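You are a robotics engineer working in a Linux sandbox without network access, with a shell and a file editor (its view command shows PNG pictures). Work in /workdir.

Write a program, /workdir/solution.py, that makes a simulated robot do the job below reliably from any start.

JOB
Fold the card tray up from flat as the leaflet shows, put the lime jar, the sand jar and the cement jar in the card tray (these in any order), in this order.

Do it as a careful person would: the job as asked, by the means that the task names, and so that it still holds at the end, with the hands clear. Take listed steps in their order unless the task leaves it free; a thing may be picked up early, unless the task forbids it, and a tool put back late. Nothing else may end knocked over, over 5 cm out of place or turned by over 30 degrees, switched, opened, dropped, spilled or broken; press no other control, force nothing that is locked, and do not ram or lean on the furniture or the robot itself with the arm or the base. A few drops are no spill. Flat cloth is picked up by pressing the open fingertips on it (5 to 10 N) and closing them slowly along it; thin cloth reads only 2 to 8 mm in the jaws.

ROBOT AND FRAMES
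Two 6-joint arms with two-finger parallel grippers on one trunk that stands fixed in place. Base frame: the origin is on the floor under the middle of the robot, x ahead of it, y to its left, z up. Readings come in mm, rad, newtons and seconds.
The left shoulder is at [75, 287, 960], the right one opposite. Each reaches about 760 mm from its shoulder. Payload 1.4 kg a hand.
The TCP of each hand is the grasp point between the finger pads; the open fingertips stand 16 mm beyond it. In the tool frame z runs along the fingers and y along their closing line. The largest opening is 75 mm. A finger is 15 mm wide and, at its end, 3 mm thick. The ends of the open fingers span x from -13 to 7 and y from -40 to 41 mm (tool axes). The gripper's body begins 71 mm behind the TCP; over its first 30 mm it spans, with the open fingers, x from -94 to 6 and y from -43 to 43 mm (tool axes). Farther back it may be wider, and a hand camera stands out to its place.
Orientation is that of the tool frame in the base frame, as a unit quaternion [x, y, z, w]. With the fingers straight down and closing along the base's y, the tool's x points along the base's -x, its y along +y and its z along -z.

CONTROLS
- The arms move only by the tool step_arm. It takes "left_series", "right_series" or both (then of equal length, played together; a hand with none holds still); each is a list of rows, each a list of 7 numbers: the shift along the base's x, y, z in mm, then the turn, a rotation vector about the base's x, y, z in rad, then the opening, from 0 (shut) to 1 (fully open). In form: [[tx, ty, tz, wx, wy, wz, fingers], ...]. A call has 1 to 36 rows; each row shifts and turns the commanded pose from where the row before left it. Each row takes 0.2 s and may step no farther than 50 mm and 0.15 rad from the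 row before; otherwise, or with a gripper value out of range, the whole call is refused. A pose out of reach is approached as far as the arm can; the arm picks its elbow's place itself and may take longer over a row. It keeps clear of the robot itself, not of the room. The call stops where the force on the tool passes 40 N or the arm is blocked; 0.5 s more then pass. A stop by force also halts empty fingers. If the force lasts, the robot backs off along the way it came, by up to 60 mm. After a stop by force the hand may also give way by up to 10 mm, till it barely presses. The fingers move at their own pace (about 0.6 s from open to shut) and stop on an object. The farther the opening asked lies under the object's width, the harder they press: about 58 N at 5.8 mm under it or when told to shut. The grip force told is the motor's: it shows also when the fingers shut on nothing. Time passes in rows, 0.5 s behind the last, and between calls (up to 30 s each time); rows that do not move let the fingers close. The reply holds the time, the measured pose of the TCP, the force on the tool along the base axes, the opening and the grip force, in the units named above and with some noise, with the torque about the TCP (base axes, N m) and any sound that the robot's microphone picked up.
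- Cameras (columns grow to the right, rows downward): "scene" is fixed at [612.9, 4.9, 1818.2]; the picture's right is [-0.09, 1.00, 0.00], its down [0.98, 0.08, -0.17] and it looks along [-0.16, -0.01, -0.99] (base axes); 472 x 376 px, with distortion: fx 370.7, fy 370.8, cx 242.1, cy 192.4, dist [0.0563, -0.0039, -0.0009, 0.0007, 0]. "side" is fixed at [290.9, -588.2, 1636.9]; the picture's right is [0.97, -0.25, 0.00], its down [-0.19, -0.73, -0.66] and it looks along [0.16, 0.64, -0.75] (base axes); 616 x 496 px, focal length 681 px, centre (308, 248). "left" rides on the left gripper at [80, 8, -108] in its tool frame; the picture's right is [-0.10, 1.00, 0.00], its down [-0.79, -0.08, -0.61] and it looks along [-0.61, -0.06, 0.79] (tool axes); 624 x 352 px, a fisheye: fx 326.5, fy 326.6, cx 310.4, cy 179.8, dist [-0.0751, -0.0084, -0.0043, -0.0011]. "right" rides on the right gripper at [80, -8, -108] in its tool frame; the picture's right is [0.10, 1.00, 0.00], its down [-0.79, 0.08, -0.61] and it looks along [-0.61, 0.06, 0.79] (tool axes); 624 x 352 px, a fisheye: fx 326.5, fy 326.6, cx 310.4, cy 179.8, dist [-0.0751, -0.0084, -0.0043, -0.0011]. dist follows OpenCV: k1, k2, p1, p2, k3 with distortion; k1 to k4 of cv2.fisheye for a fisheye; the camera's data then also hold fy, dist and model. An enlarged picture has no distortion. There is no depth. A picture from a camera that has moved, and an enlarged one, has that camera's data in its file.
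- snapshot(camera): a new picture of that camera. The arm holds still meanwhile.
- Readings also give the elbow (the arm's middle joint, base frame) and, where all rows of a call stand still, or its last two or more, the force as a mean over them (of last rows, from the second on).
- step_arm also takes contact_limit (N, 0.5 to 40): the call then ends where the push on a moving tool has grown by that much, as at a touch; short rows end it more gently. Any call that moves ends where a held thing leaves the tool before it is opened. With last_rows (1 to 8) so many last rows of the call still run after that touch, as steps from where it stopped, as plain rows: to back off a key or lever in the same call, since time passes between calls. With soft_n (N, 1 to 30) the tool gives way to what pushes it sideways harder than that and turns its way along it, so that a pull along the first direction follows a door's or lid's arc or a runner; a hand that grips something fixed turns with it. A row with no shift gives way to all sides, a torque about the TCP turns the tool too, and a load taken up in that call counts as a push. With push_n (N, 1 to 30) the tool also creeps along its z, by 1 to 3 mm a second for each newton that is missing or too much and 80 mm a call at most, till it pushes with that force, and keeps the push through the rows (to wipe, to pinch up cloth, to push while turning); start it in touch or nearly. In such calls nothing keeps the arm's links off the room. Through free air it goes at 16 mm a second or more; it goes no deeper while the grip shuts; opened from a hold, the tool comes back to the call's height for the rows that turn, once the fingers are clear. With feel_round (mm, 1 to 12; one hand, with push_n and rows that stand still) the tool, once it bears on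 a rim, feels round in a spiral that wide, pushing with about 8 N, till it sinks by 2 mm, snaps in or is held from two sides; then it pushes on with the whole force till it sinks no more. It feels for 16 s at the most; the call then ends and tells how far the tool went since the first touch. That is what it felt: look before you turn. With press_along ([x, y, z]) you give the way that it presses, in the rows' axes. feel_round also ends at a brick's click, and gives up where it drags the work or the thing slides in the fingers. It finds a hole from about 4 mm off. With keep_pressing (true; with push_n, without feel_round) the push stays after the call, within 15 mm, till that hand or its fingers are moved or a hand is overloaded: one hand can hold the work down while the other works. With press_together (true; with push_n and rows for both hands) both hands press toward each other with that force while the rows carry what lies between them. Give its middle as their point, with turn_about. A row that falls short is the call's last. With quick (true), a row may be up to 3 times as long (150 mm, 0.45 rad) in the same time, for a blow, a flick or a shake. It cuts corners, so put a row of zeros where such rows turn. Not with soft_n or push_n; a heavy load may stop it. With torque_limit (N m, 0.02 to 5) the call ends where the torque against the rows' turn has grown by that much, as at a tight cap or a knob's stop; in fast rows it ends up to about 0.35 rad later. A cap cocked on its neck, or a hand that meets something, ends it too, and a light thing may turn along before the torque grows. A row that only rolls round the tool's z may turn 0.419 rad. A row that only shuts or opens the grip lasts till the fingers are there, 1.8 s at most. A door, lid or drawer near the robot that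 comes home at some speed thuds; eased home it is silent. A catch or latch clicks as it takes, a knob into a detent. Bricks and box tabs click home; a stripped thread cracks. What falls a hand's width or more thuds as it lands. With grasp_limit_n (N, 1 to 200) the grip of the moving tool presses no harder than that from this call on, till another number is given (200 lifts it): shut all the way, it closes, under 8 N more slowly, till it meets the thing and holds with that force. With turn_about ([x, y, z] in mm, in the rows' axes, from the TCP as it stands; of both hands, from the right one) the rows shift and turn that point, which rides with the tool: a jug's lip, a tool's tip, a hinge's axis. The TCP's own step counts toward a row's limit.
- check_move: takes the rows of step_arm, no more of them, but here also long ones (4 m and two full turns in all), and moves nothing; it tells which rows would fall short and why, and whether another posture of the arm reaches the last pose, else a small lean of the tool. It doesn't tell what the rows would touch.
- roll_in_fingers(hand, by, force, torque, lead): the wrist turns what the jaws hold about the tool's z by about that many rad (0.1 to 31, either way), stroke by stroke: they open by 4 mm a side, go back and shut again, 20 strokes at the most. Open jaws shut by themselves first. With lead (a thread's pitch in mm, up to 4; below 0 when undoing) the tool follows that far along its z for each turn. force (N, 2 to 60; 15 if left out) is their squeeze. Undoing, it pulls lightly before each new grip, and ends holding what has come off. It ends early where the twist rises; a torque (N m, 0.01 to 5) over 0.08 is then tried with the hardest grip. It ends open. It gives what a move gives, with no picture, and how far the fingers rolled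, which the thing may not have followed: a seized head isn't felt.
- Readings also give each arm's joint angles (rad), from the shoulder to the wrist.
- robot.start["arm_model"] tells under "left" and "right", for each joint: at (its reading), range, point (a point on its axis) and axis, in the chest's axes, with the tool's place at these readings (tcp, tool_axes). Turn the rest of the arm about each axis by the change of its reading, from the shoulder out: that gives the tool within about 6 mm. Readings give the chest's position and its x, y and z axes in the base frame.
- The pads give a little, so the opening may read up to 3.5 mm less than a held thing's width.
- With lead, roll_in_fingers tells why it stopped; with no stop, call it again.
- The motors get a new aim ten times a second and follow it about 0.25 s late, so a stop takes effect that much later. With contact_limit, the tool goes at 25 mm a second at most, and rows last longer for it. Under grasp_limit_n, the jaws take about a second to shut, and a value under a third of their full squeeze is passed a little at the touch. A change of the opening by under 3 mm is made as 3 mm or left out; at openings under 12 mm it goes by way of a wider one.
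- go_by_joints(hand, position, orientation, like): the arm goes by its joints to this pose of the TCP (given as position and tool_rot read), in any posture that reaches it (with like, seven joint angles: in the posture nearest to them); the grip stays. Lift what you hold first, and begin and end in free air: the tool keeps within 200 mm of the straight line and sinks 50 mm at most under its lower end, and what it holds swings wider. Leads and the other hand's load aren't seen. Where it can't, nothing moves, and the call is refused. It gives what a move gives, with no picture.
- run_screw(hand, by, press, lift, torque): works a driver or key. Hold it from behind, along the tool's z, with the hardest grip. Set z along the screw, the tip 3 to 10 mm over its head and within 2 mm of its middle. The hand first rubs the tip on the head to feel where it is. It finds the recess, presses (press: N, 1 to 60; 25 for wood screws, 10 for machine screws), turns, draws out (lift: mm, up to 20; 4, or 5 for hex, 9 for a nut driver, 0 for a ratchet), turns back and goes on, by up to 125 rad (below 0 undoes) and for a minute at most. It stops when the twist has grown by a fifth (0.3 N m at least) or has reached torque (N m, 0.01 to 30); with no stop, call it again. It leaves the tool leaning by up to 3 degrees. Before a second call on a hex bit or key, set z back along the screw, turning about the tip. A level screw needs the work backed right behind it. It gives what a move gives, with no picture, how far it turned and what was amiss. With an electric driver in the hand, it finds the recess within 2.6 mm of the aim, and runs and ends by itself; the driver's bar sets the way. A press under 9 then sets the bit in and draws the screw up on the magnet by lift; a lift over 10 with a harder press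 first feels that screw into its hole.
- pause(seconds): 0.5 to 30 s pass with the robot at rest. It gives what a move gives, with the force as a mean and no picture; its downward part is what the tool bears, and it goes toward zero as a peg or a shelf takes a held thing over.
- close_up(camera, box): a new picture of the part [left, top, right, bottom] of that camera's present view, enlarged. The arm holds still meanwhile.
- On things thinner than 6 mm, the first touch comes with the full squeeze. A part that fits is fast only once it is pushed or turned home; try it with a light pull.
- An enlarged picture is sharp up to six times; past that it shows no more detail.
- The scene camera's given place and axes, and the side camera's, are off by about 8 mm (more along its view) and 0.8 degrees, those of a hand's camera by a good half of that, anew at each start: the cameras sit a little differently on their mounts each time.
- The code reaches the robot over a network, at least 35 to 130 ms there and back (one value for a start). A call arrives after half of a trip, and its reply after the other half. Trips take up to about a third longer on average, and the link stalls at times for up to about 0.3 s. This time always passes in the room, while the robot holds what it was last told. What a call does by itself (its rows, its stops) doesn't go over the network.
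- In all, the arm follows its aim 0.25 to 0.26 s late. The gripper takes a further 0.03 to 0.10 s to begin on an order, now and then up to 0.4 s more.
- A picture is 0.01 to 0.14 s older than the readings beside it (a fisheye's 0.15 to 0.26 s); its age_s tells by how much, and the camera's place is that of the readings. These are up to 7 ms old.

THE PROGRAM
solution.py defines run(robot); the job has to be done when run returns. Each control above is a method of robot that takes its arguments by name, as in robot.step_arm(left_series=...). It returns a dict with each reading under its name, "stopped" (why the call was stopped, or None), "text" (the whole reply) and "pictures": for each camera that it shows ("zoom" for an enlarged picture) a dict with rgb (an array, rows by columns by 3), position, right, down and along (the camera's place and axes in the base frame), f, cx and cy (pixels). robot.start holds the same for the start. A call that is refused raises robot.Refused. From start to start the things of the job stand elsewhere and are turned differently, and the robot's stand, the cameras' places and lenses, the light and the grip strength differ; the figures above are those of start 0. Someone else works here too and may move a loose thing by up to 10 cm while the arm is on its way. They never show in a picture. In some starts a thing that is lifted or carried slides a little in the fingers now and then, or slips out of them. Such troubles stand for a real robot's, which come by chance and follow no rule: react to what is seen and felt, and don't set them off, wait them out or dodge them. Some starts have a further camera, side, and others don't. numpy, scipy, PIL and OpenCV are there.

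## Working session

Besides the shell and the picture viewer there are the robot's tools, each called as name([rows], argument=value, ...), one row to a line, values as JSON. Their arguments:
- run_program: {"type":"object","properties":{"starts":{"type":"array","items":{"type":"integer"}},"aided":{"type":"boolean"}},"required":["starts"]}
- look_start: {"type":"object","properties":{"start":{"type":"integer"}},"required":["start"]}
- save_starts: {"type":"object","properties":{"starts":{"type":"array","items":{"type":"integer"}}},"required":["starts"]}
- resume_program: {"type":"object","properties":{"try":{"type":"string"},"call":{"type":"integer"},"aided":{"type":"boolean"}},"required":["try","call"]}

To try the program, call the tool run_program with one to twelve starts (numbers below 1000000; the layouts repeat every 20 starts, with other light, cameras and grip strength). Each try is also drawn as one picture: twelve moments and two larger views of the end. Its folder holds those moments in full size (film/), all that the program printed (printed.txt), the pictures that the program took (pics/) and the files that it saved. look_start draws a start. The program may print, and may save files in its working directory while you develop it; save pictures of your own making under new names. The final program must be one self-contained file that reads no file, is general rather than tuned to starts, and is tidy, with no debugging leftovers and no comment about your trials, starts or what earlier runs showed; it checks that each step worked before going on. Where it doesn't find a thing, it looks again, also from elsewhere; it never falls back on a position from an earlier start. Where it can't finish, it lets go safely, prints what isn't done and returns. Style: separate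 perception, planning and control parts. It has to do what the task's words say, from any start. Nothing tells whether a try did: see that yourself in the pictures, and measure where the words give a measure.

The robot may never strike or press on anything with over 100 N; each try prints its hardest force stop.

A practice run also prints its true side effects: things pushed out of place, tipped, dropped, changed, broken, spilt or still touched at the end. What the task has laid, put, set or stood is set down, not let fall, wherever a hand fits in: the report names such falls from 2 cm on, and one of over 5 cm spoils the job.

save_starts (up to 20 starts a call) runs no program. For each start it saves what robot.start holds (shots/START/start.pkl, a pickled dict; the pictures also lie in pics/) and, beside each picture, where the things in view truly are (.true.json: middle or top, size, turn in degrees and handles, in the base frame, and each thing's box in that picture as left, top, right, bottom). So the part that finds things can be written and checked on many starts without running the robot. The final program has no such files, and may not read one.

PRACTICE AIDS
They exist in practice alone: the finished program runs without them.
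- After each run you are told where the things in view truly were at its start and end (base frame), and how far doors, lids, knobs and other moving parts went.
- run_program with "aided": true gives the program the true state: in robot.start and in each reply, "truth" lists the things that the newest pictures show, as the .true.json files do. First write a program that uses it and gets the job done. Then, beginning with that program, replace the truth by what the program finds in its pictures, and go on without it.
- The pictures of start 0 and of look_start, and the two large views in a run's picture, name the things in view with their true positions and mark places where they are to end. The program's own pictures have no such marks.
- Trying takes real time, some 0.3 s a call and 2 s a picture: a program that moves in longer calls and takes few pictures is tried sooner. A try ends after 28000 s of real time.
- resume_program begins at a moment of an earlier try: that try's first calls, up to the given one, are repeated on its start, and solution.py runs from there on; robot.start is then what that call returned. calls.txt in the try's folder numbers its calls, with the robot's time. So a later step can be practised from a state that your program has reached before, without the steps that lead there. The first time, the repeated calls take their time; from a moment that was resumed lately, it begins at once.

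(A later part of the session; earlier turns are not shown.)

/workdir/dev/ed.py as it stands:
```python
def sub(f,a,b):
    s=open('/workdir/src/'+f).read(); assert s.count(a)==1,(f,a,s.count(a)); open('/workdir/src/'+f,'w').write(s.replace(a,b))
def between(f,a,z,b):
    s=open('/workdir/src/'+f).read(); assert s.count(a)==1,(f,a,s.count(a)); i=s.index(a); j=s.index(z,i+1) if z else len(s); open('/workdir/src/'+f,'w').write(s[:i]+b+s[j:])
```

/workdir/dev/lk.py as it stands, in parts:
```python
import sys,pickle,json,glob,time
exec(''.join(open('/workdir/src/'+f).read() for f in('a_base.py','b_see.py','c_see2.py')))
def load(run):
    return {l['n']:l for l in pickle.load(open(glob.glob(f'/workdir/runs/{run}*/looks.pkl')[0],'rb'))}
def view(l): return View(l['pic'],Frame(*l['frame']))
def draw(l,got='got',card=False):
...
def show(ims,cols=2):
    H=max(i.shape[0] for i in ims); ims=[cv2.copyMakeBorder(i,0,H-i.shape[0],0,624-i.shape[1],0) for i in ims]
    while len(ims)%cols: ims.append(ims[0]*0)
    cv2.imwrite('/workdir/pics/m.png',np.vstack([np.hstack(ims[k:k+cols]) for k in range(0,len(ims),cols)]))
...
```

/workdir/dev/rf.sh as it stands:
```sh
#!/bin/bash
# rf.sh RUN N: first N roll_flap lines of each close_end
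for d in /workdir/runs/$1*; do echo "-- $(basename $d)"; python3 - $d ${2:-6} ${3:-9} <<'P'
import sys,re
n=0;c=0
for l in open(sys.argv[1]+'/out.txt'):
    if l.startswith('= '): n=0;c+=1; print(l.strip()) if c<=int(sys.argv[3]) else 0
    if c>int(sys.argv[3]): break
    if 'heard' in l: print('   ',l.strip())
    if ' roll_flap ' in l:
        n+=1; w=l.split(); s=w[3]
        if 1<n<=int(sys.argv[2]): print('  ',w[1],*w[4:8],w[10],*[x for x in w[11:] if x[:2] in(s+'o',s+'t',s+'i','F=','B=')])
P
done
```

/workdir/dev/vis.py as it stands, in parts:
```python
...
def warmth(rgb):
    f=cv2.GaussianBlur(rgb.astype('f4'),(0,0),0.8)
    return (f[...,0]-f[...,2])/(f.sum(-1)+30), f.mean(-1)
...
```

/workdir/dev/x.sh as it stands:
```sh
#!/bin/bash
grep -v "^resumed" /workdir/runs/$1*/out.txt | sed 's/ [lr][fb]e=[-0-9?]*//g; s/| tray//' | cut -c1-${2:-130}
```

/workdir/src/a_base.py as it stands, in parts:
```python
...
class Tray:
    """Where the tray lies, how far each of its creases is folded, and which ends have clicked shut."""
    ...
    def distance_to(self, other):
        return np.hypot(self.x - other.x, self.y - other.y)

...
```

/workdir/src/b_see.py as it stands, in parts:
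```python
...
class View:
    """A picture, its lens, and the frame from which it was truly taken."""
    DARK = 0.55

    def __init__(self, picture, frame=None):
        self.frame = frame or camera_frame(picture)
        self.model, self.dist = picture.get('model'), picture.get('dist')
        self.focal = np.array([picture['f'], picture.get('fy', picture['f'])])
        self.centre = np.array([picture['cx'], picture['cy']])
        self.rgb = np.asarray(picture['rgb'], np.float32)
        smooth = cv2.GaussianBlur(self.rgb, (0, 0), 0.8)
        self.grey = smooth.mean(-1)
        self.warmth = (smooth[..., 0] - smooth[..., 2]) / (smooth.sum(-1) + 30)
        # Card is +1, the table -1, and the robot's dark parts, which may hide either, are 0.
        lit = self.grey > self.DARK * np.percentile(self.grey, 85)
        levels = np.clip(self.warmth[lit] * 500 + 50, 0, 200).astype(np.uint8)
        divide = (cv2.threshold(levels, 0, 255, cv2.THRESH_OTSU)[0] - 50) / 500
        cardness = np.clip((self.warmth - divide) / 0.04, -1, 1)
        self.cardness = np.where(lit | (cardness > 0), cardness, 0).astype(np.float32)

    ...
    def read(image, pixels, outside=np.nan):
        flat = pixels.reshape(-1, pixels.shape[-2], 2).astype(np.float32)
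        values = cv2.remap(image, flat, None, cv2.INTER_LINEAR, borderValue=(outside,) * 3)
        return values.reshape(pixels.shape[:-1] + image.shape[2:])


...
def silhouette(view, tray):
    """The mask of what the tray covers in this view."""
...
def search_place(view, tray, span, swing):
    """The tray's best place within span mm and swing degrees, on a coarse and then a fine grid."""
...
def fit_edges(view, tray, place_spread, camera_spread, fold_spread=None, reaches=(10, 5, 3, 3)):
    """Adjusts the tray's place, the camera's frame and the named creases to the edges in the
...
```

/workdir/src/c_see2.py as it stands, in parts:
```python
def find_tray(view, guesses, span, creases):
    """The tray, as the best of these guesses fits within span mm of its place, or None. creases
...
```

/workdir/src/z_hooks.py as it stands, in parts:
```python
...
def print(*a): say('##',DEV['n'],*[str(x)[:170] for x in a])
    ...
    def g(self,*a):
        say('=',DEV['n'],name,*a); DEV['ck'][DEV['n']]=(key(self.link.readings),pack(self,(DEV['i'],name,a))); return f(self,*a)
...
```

View /workdir/pics/m.png

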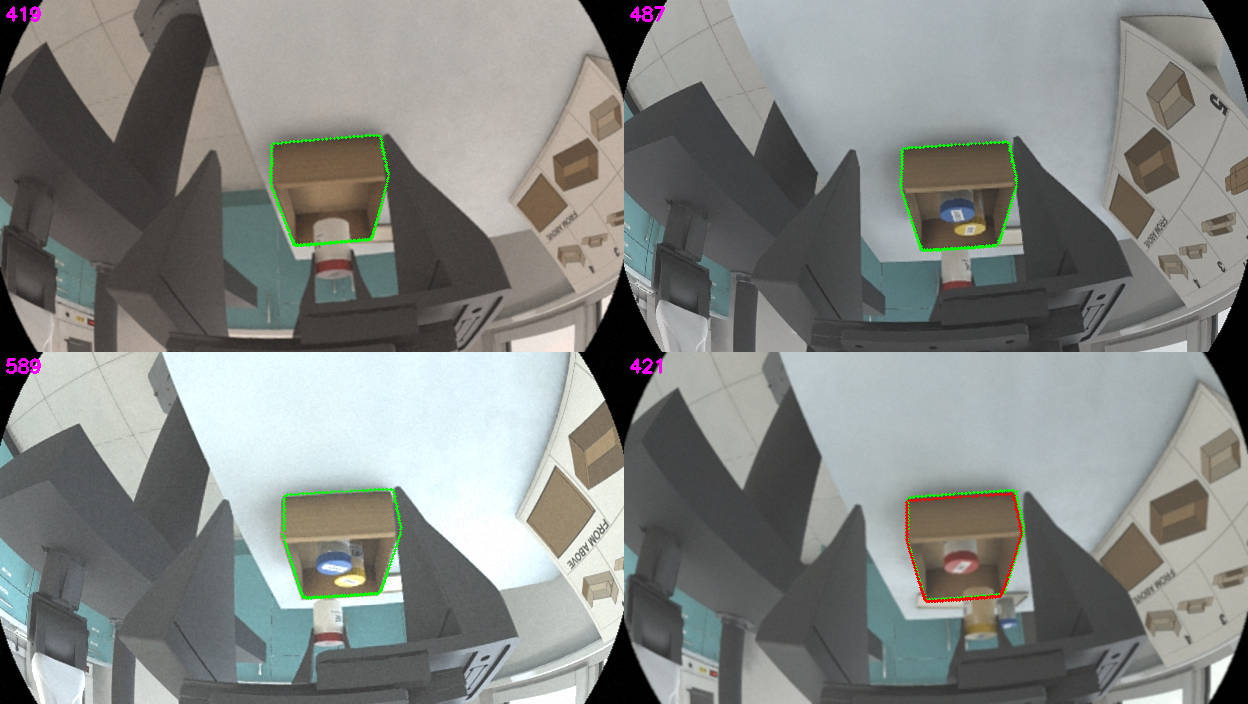

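```bash
cd /workdir && cat > dev/t30.py <<'E'
exec(open('/workdir/dev/lk.py').read().split("if __name__")[0])
ims=[]
for r,n in(('072_start0',419),('072_start5',487),('072_start3',589),('072_start14',421)):
    l=load(r)[n]; v=view(l); g=Tray(**l['prior']); t=Tray(**l['true'])
    s=search_place(v,g,112,14)
    f,e=fit_edges(v,s,(10,10,3),(0,0,1.5,.2,.2,0),{k:4 for k in s.loose_creases})
    v=view(l); f2,e2=fit_edges(v,g,(10,10,3),(0,0,1.5,.2,.2,0),{k:4 for k in s.loose_creases})
    print(r,np.round([t.x,t.y,t.yaw],1),'prior',np.round([g.x,g.y,g.yaw],1),'search',np.round([s.x,s.y,s.yaw],1),'fit',np.round([f.x,f.y,f.yaw],1),len(e.points),e.looked_for,'| from prior',np.round([f2.x,f2.y,f2.yaw],1),len(e2.points),e2.looked_for)
    ims.append(draw(l,s,card=True))
show(ims)
E
python3 dev/t30.py
```

```text
072_start0 [3.86e+02 5.92e+01 1.00e-01] prior [3.88e+02 6.03e+01 1.00e-01] search [388.  -51.7  10.6] fit [401.1 -81.7   7.6] 87 300 | from prior [3.862e+02 5.630e+01 1.000e-01] 234 296
072_start5 [391.5 119.3   1.1] prior [391.9 120.2   0.9] search [303.9  52.2   0.9] fit [296.7  44.3  -0.3] 108 387 | from prior [391.1 115.9   0.9] 295 303
072_start3 [385.2 114.4  -0.6] prior [ 3.860e+02  1.127e+02 -1.000e-01] search [ 3.38e+02  4.87e+01 -1.00e-01] fit [343.  109.8  -0.8] 126 302 | from prior [382.1 109.9   0. ] 293 296
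072_start14 [391.1  59.8  -0.5] prior [ 3.915e+02  5.710e+01 -1.000e-01] search [ 3.915e+02  6.110e+01 -1.000e-01] fit [389.5  52.7  -0.5] 256 181 | from prior [389.5  52.7  -0.5] 255 180
```

View /workdir/pics/m.png

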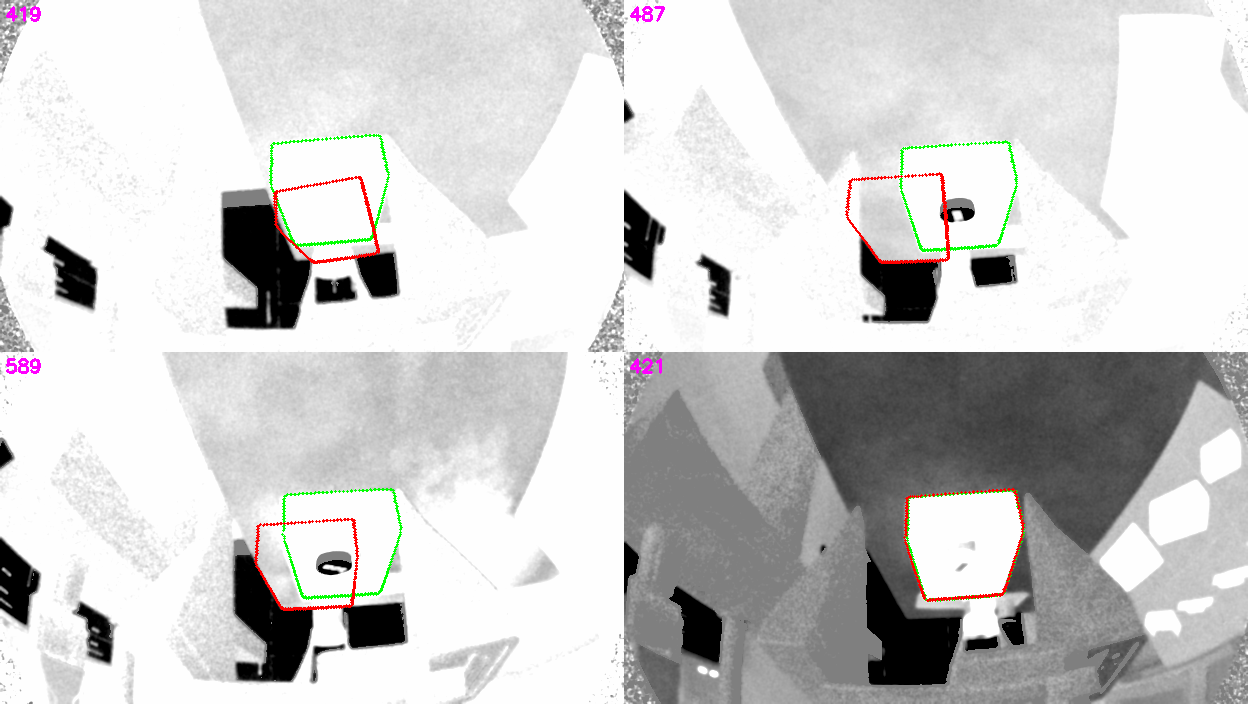

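```bash
cd /workdir && cat > dev/t31.py <<'E'
exec(open('/workdir/dev/lk.py').read().split("if __name__")[0])
for d in sorted(glob.glob('/workdir/runs/072*')+glob.glob('/workdir/runs/067*')):
    rows={}
    for l in pickle.load(open(d+'/looks.pkl','rb')):
        if not l['true']: continue
        v=view(l); t=Tray(**l['true']); m=silhouette(v,t)
        lit=v.grey>v.DARK*np.percentile(v.grey,85)
        inner=cv2.erode(m,np.ones((7,7),np.uint8))>0
        ring=(cv2.dilate(m,np.ones((31,31),np.uint8))>0)&~(cv2.dilate(m,np.ones((9,9),np.uint8))>0)&lit
        bright=v.grey>np.percentile(v.grey,80)
        levels=np.clip(v.warmth[lit]*500+50,0,200).astype(np.uint8); ots=(cv2.threshold(levels,0,255,cv2.THRESH_OTSU)[0]-50)/500
        w=v.warmth[inner]; w=w[w>np.median(v.warmth[ring])+.05]
        if len(w)<50: continue
        tb=np.median(v.warmth[ring])
        rows.setdefault('hand' if v.model=='fisheye' else 'scene',[]).append((tb,np.median(w)-tb,np.percentile(v.warmth[ring],90)-tb,np.median(v.warmth[bright])-tb,ots-tb))
    print(d[-11:],*[f"{k} table {np.mean(r,0)[0]:.2f} card {np.min(r,0)[1]:.2f}..{np.max(r,0)[1]:.2f} ring90 {np.max(r,0)[2]:.2f} bright {np.min(r,0)[3]:.3f}..{np.max(r,0)[3]:.3f} otsu {np.min(r,0)[4]:.2f}..{np.max(r,0)[4]:.2f} |" for k,r in sorted(rows.items())])
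E
python3 dev/t31.py
```

```text
/067_start0 hand table 0.00 card 0.11..0.12 ring90 0.03 bright -0.004..0.002 otsu 0.06..0.06 | scene table -0.02 card 0.12..0.12 ring90 0.03 bright 0.001..0.001 otsu 0.06..0.07 |
/067_start1 hand table -0.02 card 0.11..0.13 ring90 0.01 bright -0.005..0.006 otsu 0.05..0.07 | scene table -0.03 card 0.12..0.12 ring90 0.01 bright 0.000..0.002 otsu 0.06..0.06 |
067_start11 hand table -0.02 card 0.11..0.13 ring90 0.04 bright -0.004..0.002 otsu 0.01..0.07 | scene table -0.03 card 0.11..0.12 ring90 0.02 bright -0.003..0.000 otsu 0.06..0.08 |
067_start15 hand table -0.03 card 0.11..0.13 ring90 0.05 bright -0.006..0.039 otsu 0.01..0.07 | scene table -0.03 card 0.11..0.12 ring90 0.01 bright -0.006..0.002 otsu 0.02..0.06 |
067_start17 hand table -0.02 card 0.10..0.13 ring90 0.04 bright -0.016..0.002 otsu 0.01..0.07 | scene table 0.00 card 0.11..0.12 ring90 0.02 bright -0.002..-0.000 otsu 0.02..0.07 |
067_start19 hand table -0.02 card 0.11..0.12 ring90 0.04 bright -0.001..0.027 otsu -0.03..0.07 | scene table -0.03 card 0.11..0.12 ring90 0.00 bright -0.001..0.001 otsu 0.02..0.06 |
/067_start2 hand table -0.02 card 0.12..0.13 ring90 0.05 bright -0.002..0.006 otsu 0.01..0.07 | scene table -0.04 card 0.11..0.12 ring90 0.01 bright -0.000..0.003 otsu 0.02..0.06 |
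/067_start3 hand table -0.03 card 0.11..0.12 ring90 0.04 bright -0.005..0.003 otsu 0.05..0.07 | scene table -0.04 card 0.12..0.12 ring90 0.02 bright 0.001..0.002 otsu 0.06..0.06 |
/072_start0 hand table 0.01 card 0.11..0.12 ring90 0.03 bright -0.013..0.001 otsu -0.03..0.07 | scene table -0.02 card 0.12..0.12 ring90 0.03 bright -0.001..0.001 otsu 0.06..0.07 |
/072_start1 hand table -0.02 card 0.11..0.13 ring90 0.04 bright -0.006..0.006 otsu 0.01..0.07 | scene table -0.03 card 0.11..0.12 ring90 0.01 bright 0.001..0.002 otsu 0.02..0.06 |
072_start12 hand table -0.05 card 0.11..0.13 ring90 0.03 bright -0.001..0.003 otsu 0.01..0.07 | scene table 0.00 card 0.11..0.12 ring90 0.00 bright -0.002..-0.002 otsu 0.02..0.07 |
072_start14 hand table -0.02 card 0.11..0.12 ring90 0.04 bright -0.007..0.004 otsu 0.01..0.07 | scene table -0.04 card 0.11..0.12 ring90 0.01 bright -0.003..0.001 otsu 0.02..0.06 |
/072_start3 hand table -0.03 card 0.11..0.13 ring90 0.04 bright -0.008..0.015 otsu -0.03..0.07 | scene table -0.03 card 0.11..0.12 ring90 0.04 bright -0.005..0.001 otsu 0.02..0.06 |
/072_start4 hand table -0.03 card 0.11..0.12 ring90 0.04 bright -0.005..0.006 otsu 0.01..0.07 | scene table -0.02 card 0.11..0.12 ring90 0.01 bright -0.003..0.002 otsu 0.02..0.06 |
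/072_start5 hand table -0.02 card 0.11..0.12 ring90 0.04 bright -0.002..0.003 otsu -0.03..0.07 | scene table -0.03 card 0.11..0.12 ring90 0.01 bright -0.004..-0.000 otsu 0.06..0.06 |
/072_start6 hand table -0.04 card 0.11..0.12 ring90 0.04 bright -0.008..0.001 otsu 0.01..0.07 | scene table -0.04 card 0.11..0.12 ring90 0.02 bright -0.005..-0.002 otsu 0.02..0.06 |
```

```bash
cd /workdir && python3 - <<'E'
exec(open('dev/ed.py').read())
print(open('dev/ed.py').read())
E
sed -i 's/np.median(v.warmth\[bright\])-tb/np.percentile(v.warmth[v.grey>np.percentile(v.grey,75)],25)-tb/' dev/t31.py && python3 dev/t31.py | grep -o "bright [-0-9.]*" | tr '\n' ' '
```

```text
def sub(f,a,b):
    s=open('/workdir/src/'+f).read(); assert s.count(a)==1,(f,a,s.count(a)); open('/workdir/src/'+f,'w').write(s.replace(a,b))
def between(f,a,z,b):
    s=open('/workdir/src/'+f).read(); assert s.count(a)==1,(f,a,s.count(a)); i=s.index(a); j=s.index(z,i+1) if z else len(s); open('/workdir/src/'+f,'w').write(s[:i]+b+s[j:])

bright -0.006..0.001 bright -0.001..-0.001 bright -0.008..0.004 bright -0.002..-0.000 bright -0.006..-0.001 bright -0.006..-0.003 bright -0.009..0.006 bright -0.007..-0.001 bright -0.018..-0.000 bright -0.004..-0.002 bright -0.004..0.001 bright -0.003..-0.001 bright -0.005..0.005 bright -0.002..0.001 bright -0.007..-0.000 bright -0.003..-0.002 bright -0.014..-0.000 bright -0.003..-0.001 bright -0.009..0.004 bright -0.003..-0.000 bright -0.003..0.001 bright -0.004..-0.003 bright -0.008..0.001 bright -0.005..-0.001 bright -0.011..0.002 bright -0.007..-0.002 bright -0.006..0.004 bright -0.005..0.000 bright -0.004..0.002 bright -0.005..-0.001 bright -0.009..-0.001 bright -0.007..-0.004 
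```

```bash
cd /workdir && python3 - <<'E'
exec(open('dev/ed.py').read())
between('b_see.py',"        # Card is +1, the table -1,","        self.cardness = np.where","""        # Card is +1, the table -1, and the robot's dark parts, which may hide either, are 0.
        lit = self.grey > self.DARK * np.percentile(self.grey, 85)
        table = np.percentile(self.warmth[self.grey >= np.percentile(self.grey, 75)], 25)
        cardness = np.clip((self.warmth - table - self.CARD_WARMTH / 2) / 0.04, -1, 1)
""")
sub('b_see.py',"    DARK = 0.55\n","    DARK, CARD_WARMTH = 0.55, 0.124\n")
E
cat > dev/t32.py <<'E'
# replay looks: t32.py RUNGLOB...
exec(open('/workdir/dev/lk.py').read().split("if __name__")[0])
from multiprocessing import Pool
def one(d):
    out=[];n=0
    for l in pickle.load(open(d+'/looks.pkl','rb')):
        if not l['true']: continue
        t=Tray(**l['true']); gs=[Tray(**g) for g in l.get('guesses',[l['prior']])]
        if 'guesses' not in l and l['got'] and any(abs(l['got']['folds'].get(k,0)-l['prior']['folds'].get(k,0))>25 for k in l['got']['folds'] if k[0]=='outer'): continue
        r=find_tray(view(l),gs,l['span'],l['creases']); n+=1
        e=lambda r: 'None' if r is None else np.round([r.x-t.x,r.y-t.y,r.yaw-t.yaw],1)
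        old=Tray(**l['got']) if l['got'] else None
        bad=lambda r: r is None or r.distance_to(t)>6.5
        if bad(r) or bad(old): out.append(f"L{l['n']} old {e(old)} new {e(r)}")
    return d[-11:],n,out
ds=sorted(x for a in sys.argv[1:] for x in glob.glob(f'/workdir/runs/{a}*'))
for r in Pool(8).map(one,ds): print(*r[:2],'; '.join(r[2]))
E
nproc; time python3 dev/t32.py 072 067
```

```text
2
/067_start0 36 L332 old [-4.8 -7.7  0.1] new [-4.8 -7.7  0.1]; L371 old [  2.2 -26.7   0. ] new [  2.2 -26.7   0. ]; L387 old [  5.9 -23.    0.5] new [  5.9 -23.    0.5]; L404 old [ -4.4 -31.    0.5] new [ -4.4 -31.    0.5]; L407 old [ -2.4 -18.9   0.2] new [ -2.4 -18.9   0.2]; L440 old [ -4.7 -29.3   0.4] new [ -4.7 -29.3   0.4]; L443 old [ -2.3 -17.3   0.1] new [ -2.3 -17.3   0.1]
/067_start1 40 L454 old [  3.7 -27.3  -0.1] new [  3.7 -27.3  -0.1]; L470 old [ -0.1 -38.   -0.2] new [ -0.1 -38.   -0.2]; L473 old [  4.4 -40.2  -0.7] new [  4.4 -40.2  -0.7]; L525 old [ -2.9 -21.9   0. ] new [ -2.9 -21.9   0. ]; L542 old [ -3.1 -21.5  -0.2] new [ -3.1 -21.5  -0.2]; L545 old [-2.6 -8.6 -0.8] new [-2.6 -8.6 -0.8]
067_start11 34 
067_start15 34 L450 old [ 0.6 -6.6 -0. ] new [ 0.6 -6.5 -0. ]
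067_start17 45 
067_start19 35 L452 old None new [-0.3 -2.2  0.4]
/067_start2 34 
/067_start3 31 L346 old [-12.5  35.6  -0.1] new [-12.5  35.6  -0.1]; L349 old [-10.4  -0.6   0.1] new [-10.4  -0.6   0.1]; L403 old [-13.2  22.8   0.4] new [-13.2  22.8   0.4]; L407 old None new None; L414 old [-13.1  18.5   0.4] new [-13.1  18.5   0.4]; L417 old None new None
/072_start0 37 L419 old None new [ 0.2 -2.9 -0. ]; L451 old None new [ 0.1 -2.1 -0. ]; L504 old None new [-0.2 -2.7 -0.1]
/072_start1 31 
072_start12 31 
072_start14 31 L421 old [-1.6 -7.  -0. ] new [-1.6 -7.1 -0.1]; L450 old [-0.7 -6.8  0.1] new [-0.7 -6.9  0.1]
/072_start3 48 L560 old [-3.9 -5.3  0.5] new [-3.9 -5.3  0.5]; L589 old None new [-3.1 -4.5  0.6]
/072_start4 33 
/072_start5 41 L487 old None new [-0.4 -3.5 -0.3]; L517 old None new [-0.2 -3.8 -0.2]; L548 old None new [-1.1 -4.  -0.3]; L581 old None new [-0.3 -4.5 -0.1]
/072_start6 30 
real	0m47.763s
user	1m23.429s
sys	0m9.897s
```

```bash
cd /workdir && cat > dev/t33.py <<'E'
exec(open('/workdir/dev/lk.py').read().split("if __name__")[0])
for d in sorted(x for a in sys.argv[1:] for x in glob.glob(f'/workdir/runs/{a}*')):
    o=[]
    for l in pickle.load(open(d+'/looks.pkl','rb')):
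        if l['true']:
            t,p=Tray(**l['true']),Tray(**l['prior'])
            if t.distance_to(p)>16: o.append(f"L{l['n']} {t.x-p.x:.0f},{t.y-p.y:.0f},{t.yaw-p.yaw:.0f}")
    print(d[-11:],*o)
E
python3 dev/t33.py 067 072; awk '/== .* front wall/{p=1} /== .* right end/{p=0} p' runs/072_start3/out.txt | sed 's/ [lr][fb]e=[-0-9?]*//g; s/| tray//; s/ B=[0-9?]*//g' | grep -v "raise_wall" | cut -c1-110 | sed -n 1,48p
```

```text
/067_start0 L374 -2,27,-0 L390 -6,23,-0 L407 4,31,-0 L416 4,19,-0 L443 5,29,-0
/067_start1 L457 -4,27,0 L473 0,38,0 L514 -3,41,1 L528 3,22,-0 L545 3,22,0
067_start11
067_start15
067_start17
067_start19
/067_start2
/067_start3 L349 13,-36,0 L407 13,-23,-0 L414 13,-23,-0 L417 13,-19,-0
/072_start0
/072_start1
072_start12
072_start14
/072_start3
/072_start4
/072_start5
/072_start6
== 165 fold up the front wall t 230.2
L 168 [410,228,0] | err [-2.5 -0.2  0. ]
 . 172 pry_wall l [-68,0,5] d[-1,0,2] F[-2,1,-16] w53.0/4  [-1,0,0,0]
 . 173 pry_wall l [-62,-1,5] d[5,-1,2] F[-2,0,-1] w69.4/0  [0,0,0,0]
 . 174 pry_wall l [-60,0,14] d[2,0,2] F[3,-1,1] w69.6/0  [0,0,0,0]
L 177 [409,229,1] | err [-1.8  0.8  0.2]
 . 181 pry_wall l [-73,0,5] d[-6,0,2] F[-3,1,-20] w53.9/0  [-1,-1,0,0]
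 . 182 pry_wall l [-63,-3,5] d[4,-3,2] F[0,0,-2] w70.1/0  [0,-1,0,0]
 . 183 pry_wall l [-64,2,12] d[0,2,0] F[1,-1,1] w70.2/0  [0,-1,0,0]
L 186 [407,229,1] | err [-1.6  0.6  0.2]
 . 190 pry_wall l [-69,-1,5] d[-2,-1,2] F[-3,0,-17] w53.0/0  [0,-1,0,0]
 . 191 pry_wall l [-62,-1,6] d[5,-1,3] F[-5,0,-1] w69.8/0  [1,-1,0,0]
 . 192 pry_wall l [-59,-2,12] d[2,-2,0] F[2,-1,0] w70.1/0  [1,-1,0,0]
L 196 [405,228,0] | err [-2.6 -0.2  0. ]
 . 200 pry_wall l [-72,-1,5] d[-5,-1,2] F[-4,0,-19] w53.4/1  [0,0,0,0]
 . 201 pry_wall l [-59,-2,7] d[8,-2,4] F[-4,0,1] w70.4/0  [2,0,0,0]
 . 202 pry_wall l [-56,-3,14] d[3,-3,2] F[-4,1,2] w70.6/0  [2,0,0,0]
L 205 [404,229,1] | err [-2.4  0.4  0.1]
 . 209 pry_wall l [-70,-1,5] d[-3,-1,2] F[-2,1,-18] w53.0/9  [-3,0,0,0]
 . 210 pry_wall l [-72,-1,6] d[-5,-1,3] F[4,0,-16] w52.6/0  [-2,0,0,0]
 . 211 pry_wall l [-73,-1,5] d[-6,-1,2] F[-2,1,-5] w69.8/0  [-2,0,0,0]
 . 212 pry_wall l [-72,-1,3] d[-5,-1,0] F[0,1,-5] w69.9/0  [-2,0,0,0]
 . 213 pry_wall l [-72,-1,14] d[0,-1,2] F[-1,0,2] w70.1/0  [-2,0,0,0]
L 216 [401,228,1] | err [-1.7 -0.1  0.2]
 . 220 pry_wall l [-71,0,5] d[-4,0,2] F[-3,1,-22] w54.2/1  [-1,0,0,0]
 . 221 pry_wall l [-63,-2,5] d[4,-2,2] F[-1,0,1] w70.4/0  [0,0,0,0]
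 . 222 pry_wall l [-61,-1,13] d[2,-1,1] F[-4,2,1] w70.4/0  [0,0,0,0]
L 225 [399,229,1] | err [-1.   0.8  0.2]
 . 229 pry_wall l [-76,-1,5] d[-9,-1,2] F[-3,0,-23] w53.3/0  [1,-1,0,0]
 . 230 pry_wall l [-64,-3,5] d[3,-3,2] F[1,-2,-5] w69.6/0  [1,-1,0,0]
 . 231 pry_wall l [-65,-1,12] d[-1,-1,0] F[-3,0,2] w69.8/0  [1,-1,0,0]
L 235 [399,229,1] | err [-1.8  0.4  0.3]
 . 239 pry_wall l [-69,-1,5] d[-2,-1,2] F[-1,0,-16] w53.0/2  [-1,0,0,0]
 . 240 pry_wall l [-64,0,5] d[3,0,2] F[0,0,0] w69.6/0  [1,0,0,0]
 . 241 pry_wall l [-60,1,15] d[4,1,3] F[-1,1,3] w69.6/0  [1,0,0,0]
L 244 [398,228,1] | err [-1.5  0.2  0.3]
 . 248 pry_wall l [-74,-1,5] d[-7,-1,2] F[-3,1,-21] w52.6/0  [1,0,0,0]
 . 249 pry_wall l [-59,-1,6] d[8,-1,3] F[2,-2,-5] w70.2/0  [1,0,0,0]
 . 250 pry_wall l [-57,1,12] d[1,1,0] F[-2,0,1] w70.4/0  [1,0,0,0]
L 253 [397,228,1] | err [-0.8 -0.1  0.2]
 . 257 pry_wall l [-69,0,5] d[-2,0,2] F[-3,2,-20] w52.6/0  [-1,0,0,0]
 . 258 pry_wall l [-60,-1,5] d[7,-1,2] F[-3,0,0] w69.8/0  [0,0,0,0]
 . 259 pry_wall l [-58,1,13] d[2,1,1] F[-1,-1,1] w69.9/0  [0,0,0,0]
L 262 [396,228,1] | err [-1.8 -0.1  0.2]
 . 266 pry_wall l [-77,0,4] d[-10,0,1] F[-3,1,-22] w53.0/0  [0,0,0,0]
 . 267 pry_wall l [-66,-1,4] d[1,-1,1] F[-1,0,-4] w70.2/0  [0,0,0,0]
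 . 268 pry_wall l [-66,2,12] d[-1,2,0] F[-2,0,2] w70.2/0  [0,0,0,0]
L 271 [394,229,1] | err [-1.4  0.4  0.2]
```

```bash
cd /workdir && bash dev/rf.sh 072_start5 16; bash dev/rf.sh 072_start3 12 1
```

```text
-- 072_start5
= 304 close_end -1
   313 [-63,77,10] d[1,0,1] F[1,-1,-18] w2.2/51 [1,-3,-1,0] F=91 B=86
   315 [-62,77,10] d[1,0,1] F[-1,-3,-18] w2.2/52 [1,-3,0,0] F=91 B=86
   315 [-2,-97,24] d[2,-2,9] F[3,2,0] w15.4/4 [1,-3,0,0] F=91 B=86 ro=89 rt=75 ri=96
   316 [-3,-108,25] d[0,0,0] F[1,2,0] w8.4/52 [1,-3,0,0] F=91 B=86 ro=90 rt=68 ri=112
   317 [-62,78,10] d[1,0,1] F[-1,-2,-16] w2.2/52 [1,-3,0,0] F=91 B=86
   318 [-3,-107,23] d[1,1,-2] F[-2,-1,0] w16.8/0 [1,-3,0,0] F=91 B=86 ro=89 rt=72 ri=101
   319 [-3,-105,22] d[1,1,2] F[3,3,0] w15.4/1 [1,-3,0,0] F=91 B=86 ro=89 rt=73 ri=99
   320 [-7,-108,5] d[-3,-1,-7] F[6,10,2] w9.8/19 [1,-3,0,0] F=91 B=86 ro=90 rt=74 ri=106
   321 [-6,-108,9] d[-2,-1,-3] F[1,1,0] w15.7/0 [1,-3,0,0] F=91 B=86 ro=90 rt=74 ri=105
   322 [-4,-105,20] d[0,1,0] F[0,1,1] w15.7/0 [1,-3,0,0] F=91 B=86 ro=90 rt=74 ri=105
   323 [-4,-108,20] d[0,0,0] F[1,0,0] w8.4/52 [1,-3,0,0] F=91 B=86 ro=90 rt=75 ri=105
   324 [-62,78,10] d[2,1,1] F[0,-1,-18] w2.2/52 [1,-3,0,0] F=91 B=86
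   325 [-4,-107,20] d[0,0,1] F[0,0,0] w15.4/0 [1,-3,0,0] F=91 B=86 ro=90 rt=75 ri=104
   326 [-4,-107,19] d[0,0,-1] F[-2,-1,1] w15.4/0 [1,-3,0,0] F=91 B=86 ro=90 rt=75 ri=104
    ! 327 heard: click, click
   327 [-4,-108,9] d[0,-2,-3] F[-4,-7,2] w9.5/3 [1,-3,0,1] F=91 B=88 ro=90 rt=82 ri=99
= 384 close_end 1
   389 [-68,-71,7] d[1,4,-2] F[-2,-5,-18] w2.2/52 [-1,3,1,0] F=90 B=88? ro=90 rt=81 ri=98
   390 [-5,96,15] d[-1,1,0] F[-2,-1,-7] w15.1/11 [-1,2,1,0] F=90 B=88? lo=90 lt=71 li=102
   391 [-7,107,15] d[0,0,0] F[0,-1,0] w10.6/6 [-1,2,1,0] F=90 B=88? lo=90 lt=69 li=109
   393 [-69,-71,7] d[1,4,-2] F[-2,-3,-15] w2.2/52 [-1,2,1,0] F=90 B=88? ro=90 rt=81 ri=98
   394 [-6,108,15] d[0,0,0] F[1,-1,-1] w16.5/0 [-1,2,1,0] F=90 B=88? lo=90 lt=70 li=109
   395 [-4,107,20] d[0,0,0] F[1,0,1] w16.5/0 [-2,2,1,0] F=90 B=88? lo=90 lt=70 li=109
   396 [-5,109,20] d[0,0,0] F[0,0,0] w9.8/1 [-1,2,1,0] F=90 B=88? lo=90 lt=74 li=106
   397 [-69,-71,8] d[1,4,-1] F[-1,-4,-16] w2.2/52 [-2,2,1,0] F=90 B=88? ro=90 rt=81 ri=98
   398 [-5,109,20] d[0,0,0] F[1,0,0] w16.2/0 [-2,2,1,0] F=90 B=88? lo=90 lt=78 li=102
   399 [-3,106,21] d[1,-1,1] F[1,-1,0] w16.2/0 [-2,2,1,0] F=90 B=88? lo=90 lt=78 li=102
    ! 400 heard: click, click
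   400 [-6,107,9] d[-2,1,-3] F[-6,0,6] w9.2/6 [-2,2,1,1] F=90 B=88? lo=90 lt=82 li=98
   401 [-7,107,9] d[-3,1,-3] F[0,0,2] w16.2/0 [-2,2,1,1] F=90 B=88? lo=90 lt=82 li=97
   402 [0,105,92] d[4,-2,2] F[-4,1,1] w36.4/0 [-2,2,1,1] F=90 B=88? lo=90 lt=82 li=97
-- 072_start3
= 415 close_end -1
   425 [-2,-96,25] d[2,-1,10] F[-3,-5,-3] w15.5/8 [1,-3,0,0] F=91 B=86 ro=90 rt=75 ri=96
   426 [-62,79,8] d[-1,2,-1] F[2,-2,-13] w1.9/59 [1,-3,0,0] F=91 B=86
   427 [-2,-96,25] d[2,-1,10] F[-2,-3,-4] w15.4/7 [1,-3,0,0] F=91 B=86 ro=90 rt=75 ri=96
   428 [0,-109,22] d[0,0,0] F[-1,-2,0] w9.0/14 [2,-3,0,0] F=91 B=86 ro=90 rt=70 ri=110
   429 [-62,79,8] d[-1,2,-1] F[-1,-1,-13] w1.9/59 [2,-3,0,0] F=91 B=86
   430 [0,-106,22] d[0,3,0] F[1,0,0] w16.2/0 [2,-3,0,0] F=91 B=86 ro=89 rt=72 ri=99
   431 [-3,-104,22] d[1,2,2] F[1,4,0] w16.2/1 [2,-3,0,0] F=91 B=86 ro=89 rt=73 ri=98
    ! 432 heard: click, click
   432 [-4,-108,5] d[0,0,0] F[-1,-1,-1] w9.1/10 [2,-3,0,0] F=91 B=88 ro=90 rt=86 ri=95
   433 [-62,79,8] d[0,2,-1] F[0,-2,-15] w1.9/59 [2,-3,0,0] F=91 B=88
   434 [-4,-110,6] d[-1,-2,0] F[1,3,-1] w16.2/0 [2,-3,0,0] F=91 B=88 ro=90 rt=85 ri=94
   435 [-6,-107,88] d[-2,-1,-2] F[5,8,1] w36.2/0 [2,-3,0,0] F=91 B=88 ro=90 rt=85 ri=94
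```

```bash
cd /workdir && cat dev/pr.py; python3 dev/pr.py 072 | cut -c1-1100
```

```text
import sys,re,glob
for d in sorted(sum([glob.glob(f'/workdir/runs/{r}*') for r in sys.argv[1:]],[])):
    o='';prev=''
    for l in open(d+'/out.txt'):
        w=l.split()
        if l.startswith('==') and 'wall' in l: W='B' if 'back' in l else 'F'; o+=f'\n   {W}:'
        if l.startswith('L') and o:
            m=re.search(r'\| err.* '+W+r'=(\d+)',l); a=int(m[1]) if m else 0
            if prev in('pry_wall','gather_wall','stop'): o+=f'>{a}'; prev=''
        if l.startswith('  ! STOP') and 'force' in l and o: o+='!'
        if l.startswith(' .') :
            if w[2] in('pry_wall','gather_wall') and prev=='raise_wall':
                du=int(w[5][2:].split(',')[0])*(1 if W=='B' else -1); o+=f" {w[2][0]}({du},{w[7][1:].split('.')[0]}/{w[7].split('/')[1]})"
            if w[2]=='slide_nearer' and prev!=w[2]: o+=' S'
            prev=w[2]
        if 'right end' in l: break
    print(d[-11:],o)
/072_start0 
   B: p(3,65/13)>9 p(7,58/11)>24 p(7,49/10)>34! g(0,33/2)>35! g(0,37/2)>35 g(6,17/3)>59
   F: p(-1,60/11)>9 p(0,58/12)>24 p(2,49/15)>36! g(0,43/3)>37! g(0,40/3)>37 g(3,17/3)>59!
/072_start1 
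   B: p(4,61/12)>7 p(6,54/13)>22 p(5,50/12)>33 g(9,16/4)>60
   F: p(2,56/12)>12 p(0,59/13)>26 p(-1,49/8)>66
072_start12 
   B: p(4,63/12)>9 p(7,58/9)>24 p(7,49/13)>34 g(10,17/3)>60
   F: p(2,56/10)>12 p(-1,59/14)>26 p(2,49/12)>38! g(0,29/3)>38 g(6,17/2)>60
072_start14 
   B: p(4,61/12)>7 p(7,57/12)>22 p(6,51/13)>33 g(8,16/4)>59
   F: p(3,56/12)>12 p(1,56/12)>27 p(2,49/12)>38! g(0,25/2)>38 g(7,16/3)>59
/072_start3 
   B: p(3,65/12)>8 p(7,58/10)>23 p(7,50/11)>35 g(10,17/3)>60
   F: p(1,53/4)>0 p(6,53/0)>0 p(2,53/0)>0 p(5,53/1)>0 p(3,53/9)>0 p(4,54/1)>0 p(9,53/0)>0 p(2,53/2)>0 p(7,52/0)>0 p(2,52/0)>0 p(10,53/0)>0 p(7,53/0)>0! p(0,61/0)>0 p(0,54/13)>12 p(1,54/10)>26 p(0,49/15)>38! g(0,29/2)>38 g(7,17/3)>60
/072_start4 
   B: p(5,61/13)>10 p(6,55/13)>24 p(6,49/15)>34! g(0,32/2)>35! g(0,32/3)>35 g(11,16/4)>60
   F: p(1,57/13)>12 p(0,61/14)>25 p(1,51/10)>36! g(0,33/5)>36 g(5,17/4)>60
/072_start5 
   B: p(4,61/14)>10 p(8,55/14)>23 p(7,50/12)>34 g(11,17/3)>60
   F:! p(0,59/0)>0 p(2,54/13)>12 p(0,60/15)>26 p(1,49/10)>38! g(0,18/4)>38! g(0,29/2)>38 g(7,17/4)>59
/072_start6 
   B: p(3,66/13)>9 p(6,58/11)>24 p(6,50/15)>35 g(10,16/3)>60
   F: p(2,54/11)>13 p(1,55/12)>27 p(1,49/12)>38 g(4,16/3)>60
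```

```bash
cd /workdir && python3 dev/pr.py 067 | grep -A2 "start3\|start17\|start1 " | cut -c1-600; awk '/== .* front wall/{p=1} /== .* right end/{p=0} p' runs/072_start3/out.txt | sed 's/ [lr][fb]e=[-0-9?]*//g; s/| tray//; s/ B=[0-9?]*//g' | cut -c1-110 | awk '$2>=168 && $2<=182 || $2>=280 && $2<=312'
```

```text
/067_start1 
   B: p(7,54/13)>13 p(8,54/11)>26 p(7,49/14)>38 g(10,17/3)>60
   F:! p(0,63/0)>0! p(0,61/0)>0 p(2,54/12)>12 p(1,56/12)>26 p(0,49/14)>37! g(0,33/2)>37 g(5,18/3)>60
--
067_start17 
   B: S p(9,53/5)>0 p(8,53/2)>0 p(9,53/0)>0 p(7,53/0)>0 p(10,53/6)>0 p(8,51/0)>0 p(9,52/0)>0 p(8,53/4)>0 p(8,54/10)>13 p(9,53/13)>26 p(8,49/13)>38 g(13,17/3)>59
   F: p(-2,58/14)>12! p(0,55/0)>13 p(-1,55/14)>27 p(0,52/13)>41! g(0,46/0)>41 g(4,16/3)>59
--
/067_start3 
   B: p(9,53/4)>0 p(8,53/2)>0 p(9,53/11)>0 p(8,54/13)>13 p(8,54/12)>26 p(7,49/11)>38 g(12,17/3)>60
   F: p(1,54/8)>12 p(1,54/12)>26 p(2,49/16)>37 g(8,16/3)>59
L 168 [410,228,0] | err [-2.5 -0.2  0. ]
 . 169 raise_wall l [-60,-1,14] d[-1,-1,-3] F[1,-1,-2] w69.0/0  [2,0,0,0]
 . 171 raise_wall l [-61,0,5] d[-2,0,2] F[-3,2,-20] w68.6/0  [2,0,0,0]
 . 172 pry_wall l [-68,0,5] d[-1,0,2] F[-2,1,-16] w53.0/4  [-1,0,0,0]
 . 173 pry_wall l [-62,-1,5] d[5,-1,2] F[-2,0,-1] w69.4/0  [0,0,0,0]
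 . 174 pry_wall l [-60,0,14] d[2,0,2] F[3,-1,1] w69.6/0  [0,0,0,0]
L 177 [409,229,1] | err [-1.8  0.8  0.2]
 . 178 raise_wall l [-58,2,14] d[1,2,-3] F[-1,-1,-1] w69.6/0  [2,-1,0,0]
 . 180 raise_wall l [-60,-1,8] d[-1,-1,5] F[-2,0,-23] w69.1/0  [2,-1,0,0]
 . 181 pry_wall l [-73,0,5] d[-6,0,2] F[-3,1,-20] w53.9/0  [-1,-1,0,0]
 . 182 pry_wall l [-63,-3,5] d[4,-3,2] F[0,0,-2] w70.1/0  [0,-1,0,0]
L 280 [391,228,1] | err [-1.2 -0.1  0.3]
 . 281 raise_wall l [-58,3,15] d[1,3,-2] F[0,1,-2] w69.8/0  [1,0,0,0]
 . 283 raise_wall l [-61,0,5] d[-2,0,2] F[-3,-1,-23] w69.3/0  [1,0,0,0]
 . 284 pry_wall l [-98,3,2] d[0,0,0] F[0,0,0] w61.8/0  [-1,0,0,0]
## 284 raising a wall: stopped in row 3 (left hand): the force on the tool passed its limit at 40 N (the readi
L 290 [388,228,1] | err [-1.9  0.1  0.4]
 . 291 raise_wall l [-61,-1,18] d[-2,-1,1] F[1,-2,-1] w69.8/0  [2,0,0,0]
 . 293 raise_wall l [-60,-1,5] d[-1,-1,2] F[-3,-1,-22] w69.3/0  [2,0,0,0]
 . 294 pry_wall l [-67,-1,5] d[0,-1,2] F[-1,0,-20] w54.6/13  [0,0,0,0]
 . 295 pry_wall l [-69,-1,6] d[-2,-1,3] F[5,-1,-17] w54.2/12  [0,0,0,0] F=33
 . 296 pry_wall l [-68,-1,5] d[-1,-1,2] F[-1,0,-5] w69.3/0  [0,0,0,0] F=12
 . 297 pry_wall l [-67,2,4] d[0,2,1] F[0,2,-4] w69.4/0  [0,0,0,0] F=12
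 . 298 pry_wall l [-66,1,11] d[1,1,-1] F[-4,1,2] w69.6/0  [0,0,0,0] F=12
## 298 fold up the front wall: the wall does not come up
L 306 [387,228,1] F=9 | err [-1.4 -0.1  0.1] F=12
L 309 [386,227,0] F=11 | err [-2.4 -1.3 -0. ] F=12
 . 310 raise_wall l [-60,2,16] d[-1,2,-1] F[-1,0,0] w71.5/0  [2,1,0,0] F=12
 . 312 raise_wall l [-57,-1,6] d[2,-1,3] F[-2,0,-21] w71.2/0  [2,1,0,0] F=12
```

```bash
cd /workdir && grep "^L\|^##" runs/071_start0/out.txt | cut -c1-230; python3 dev/lk.py $(grep "^L" runs/071_start0/out.txt | awk '{print "071_start0:"$2}' | head -4) 072_start12:284 072_start14:286 2>&1 | tail -3; grep "^L 2[89]" runs/072_start14/out.txt | cut -c1-60
```

```text
L 341 [357,163,-1] F=73 B=84 rfe=82 rbe=84 ro=52 rt=32 ri=7 lbe=-17 | err [0.8 0.2 0.1] F=73 B=86 rfe=82? rbe=84? ro=50? rt=48? ri=62? lbe=-18
L 344 [358,162,-1] F=73 B=87 rfe=82 rbe=84 ro=50 rt=48 ri=59 lbe=-18 | err [ 1.5 -0.6 -0.1] F=73 B=86 rfe=82 rbe=84 ro=50 rt=48? ri=62 lbe=-18
L 352 [357,198,-1] F=77 B=86 rfe=5 rbe=84 ro=26 rt=31 ri=57 lbe=-21 | err [ 2.4 36.6  0.7] F=84 B=86? rfe=82 rbe=83 ro=49 rt=48 ri=62 lbe=-18
L 355 [355,166,-1] F=83 B=87 rfe=59 rbe=84 ro=48 rt=15 lbe=-18 | err [0.2 3.9 0.6] F=84 B=86? rfe=82 rbe=83 ro=49 rt=48 ri=62 lbe=-18
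L 358 [357,172,-2] F=82 B=86 rfe=62 rbe=84 ro=43 rt=13 lbe=-19 | err [ 1.5 10.1  0.4] F=84 B=86? rfe=82 rbe=83 ro=49 rt=48 ri=62 lbe=-18
L 286 [350,136,1] F=84 B=79 rfe=83 rbe=83 ro=47 rt=13 ri=13 
```

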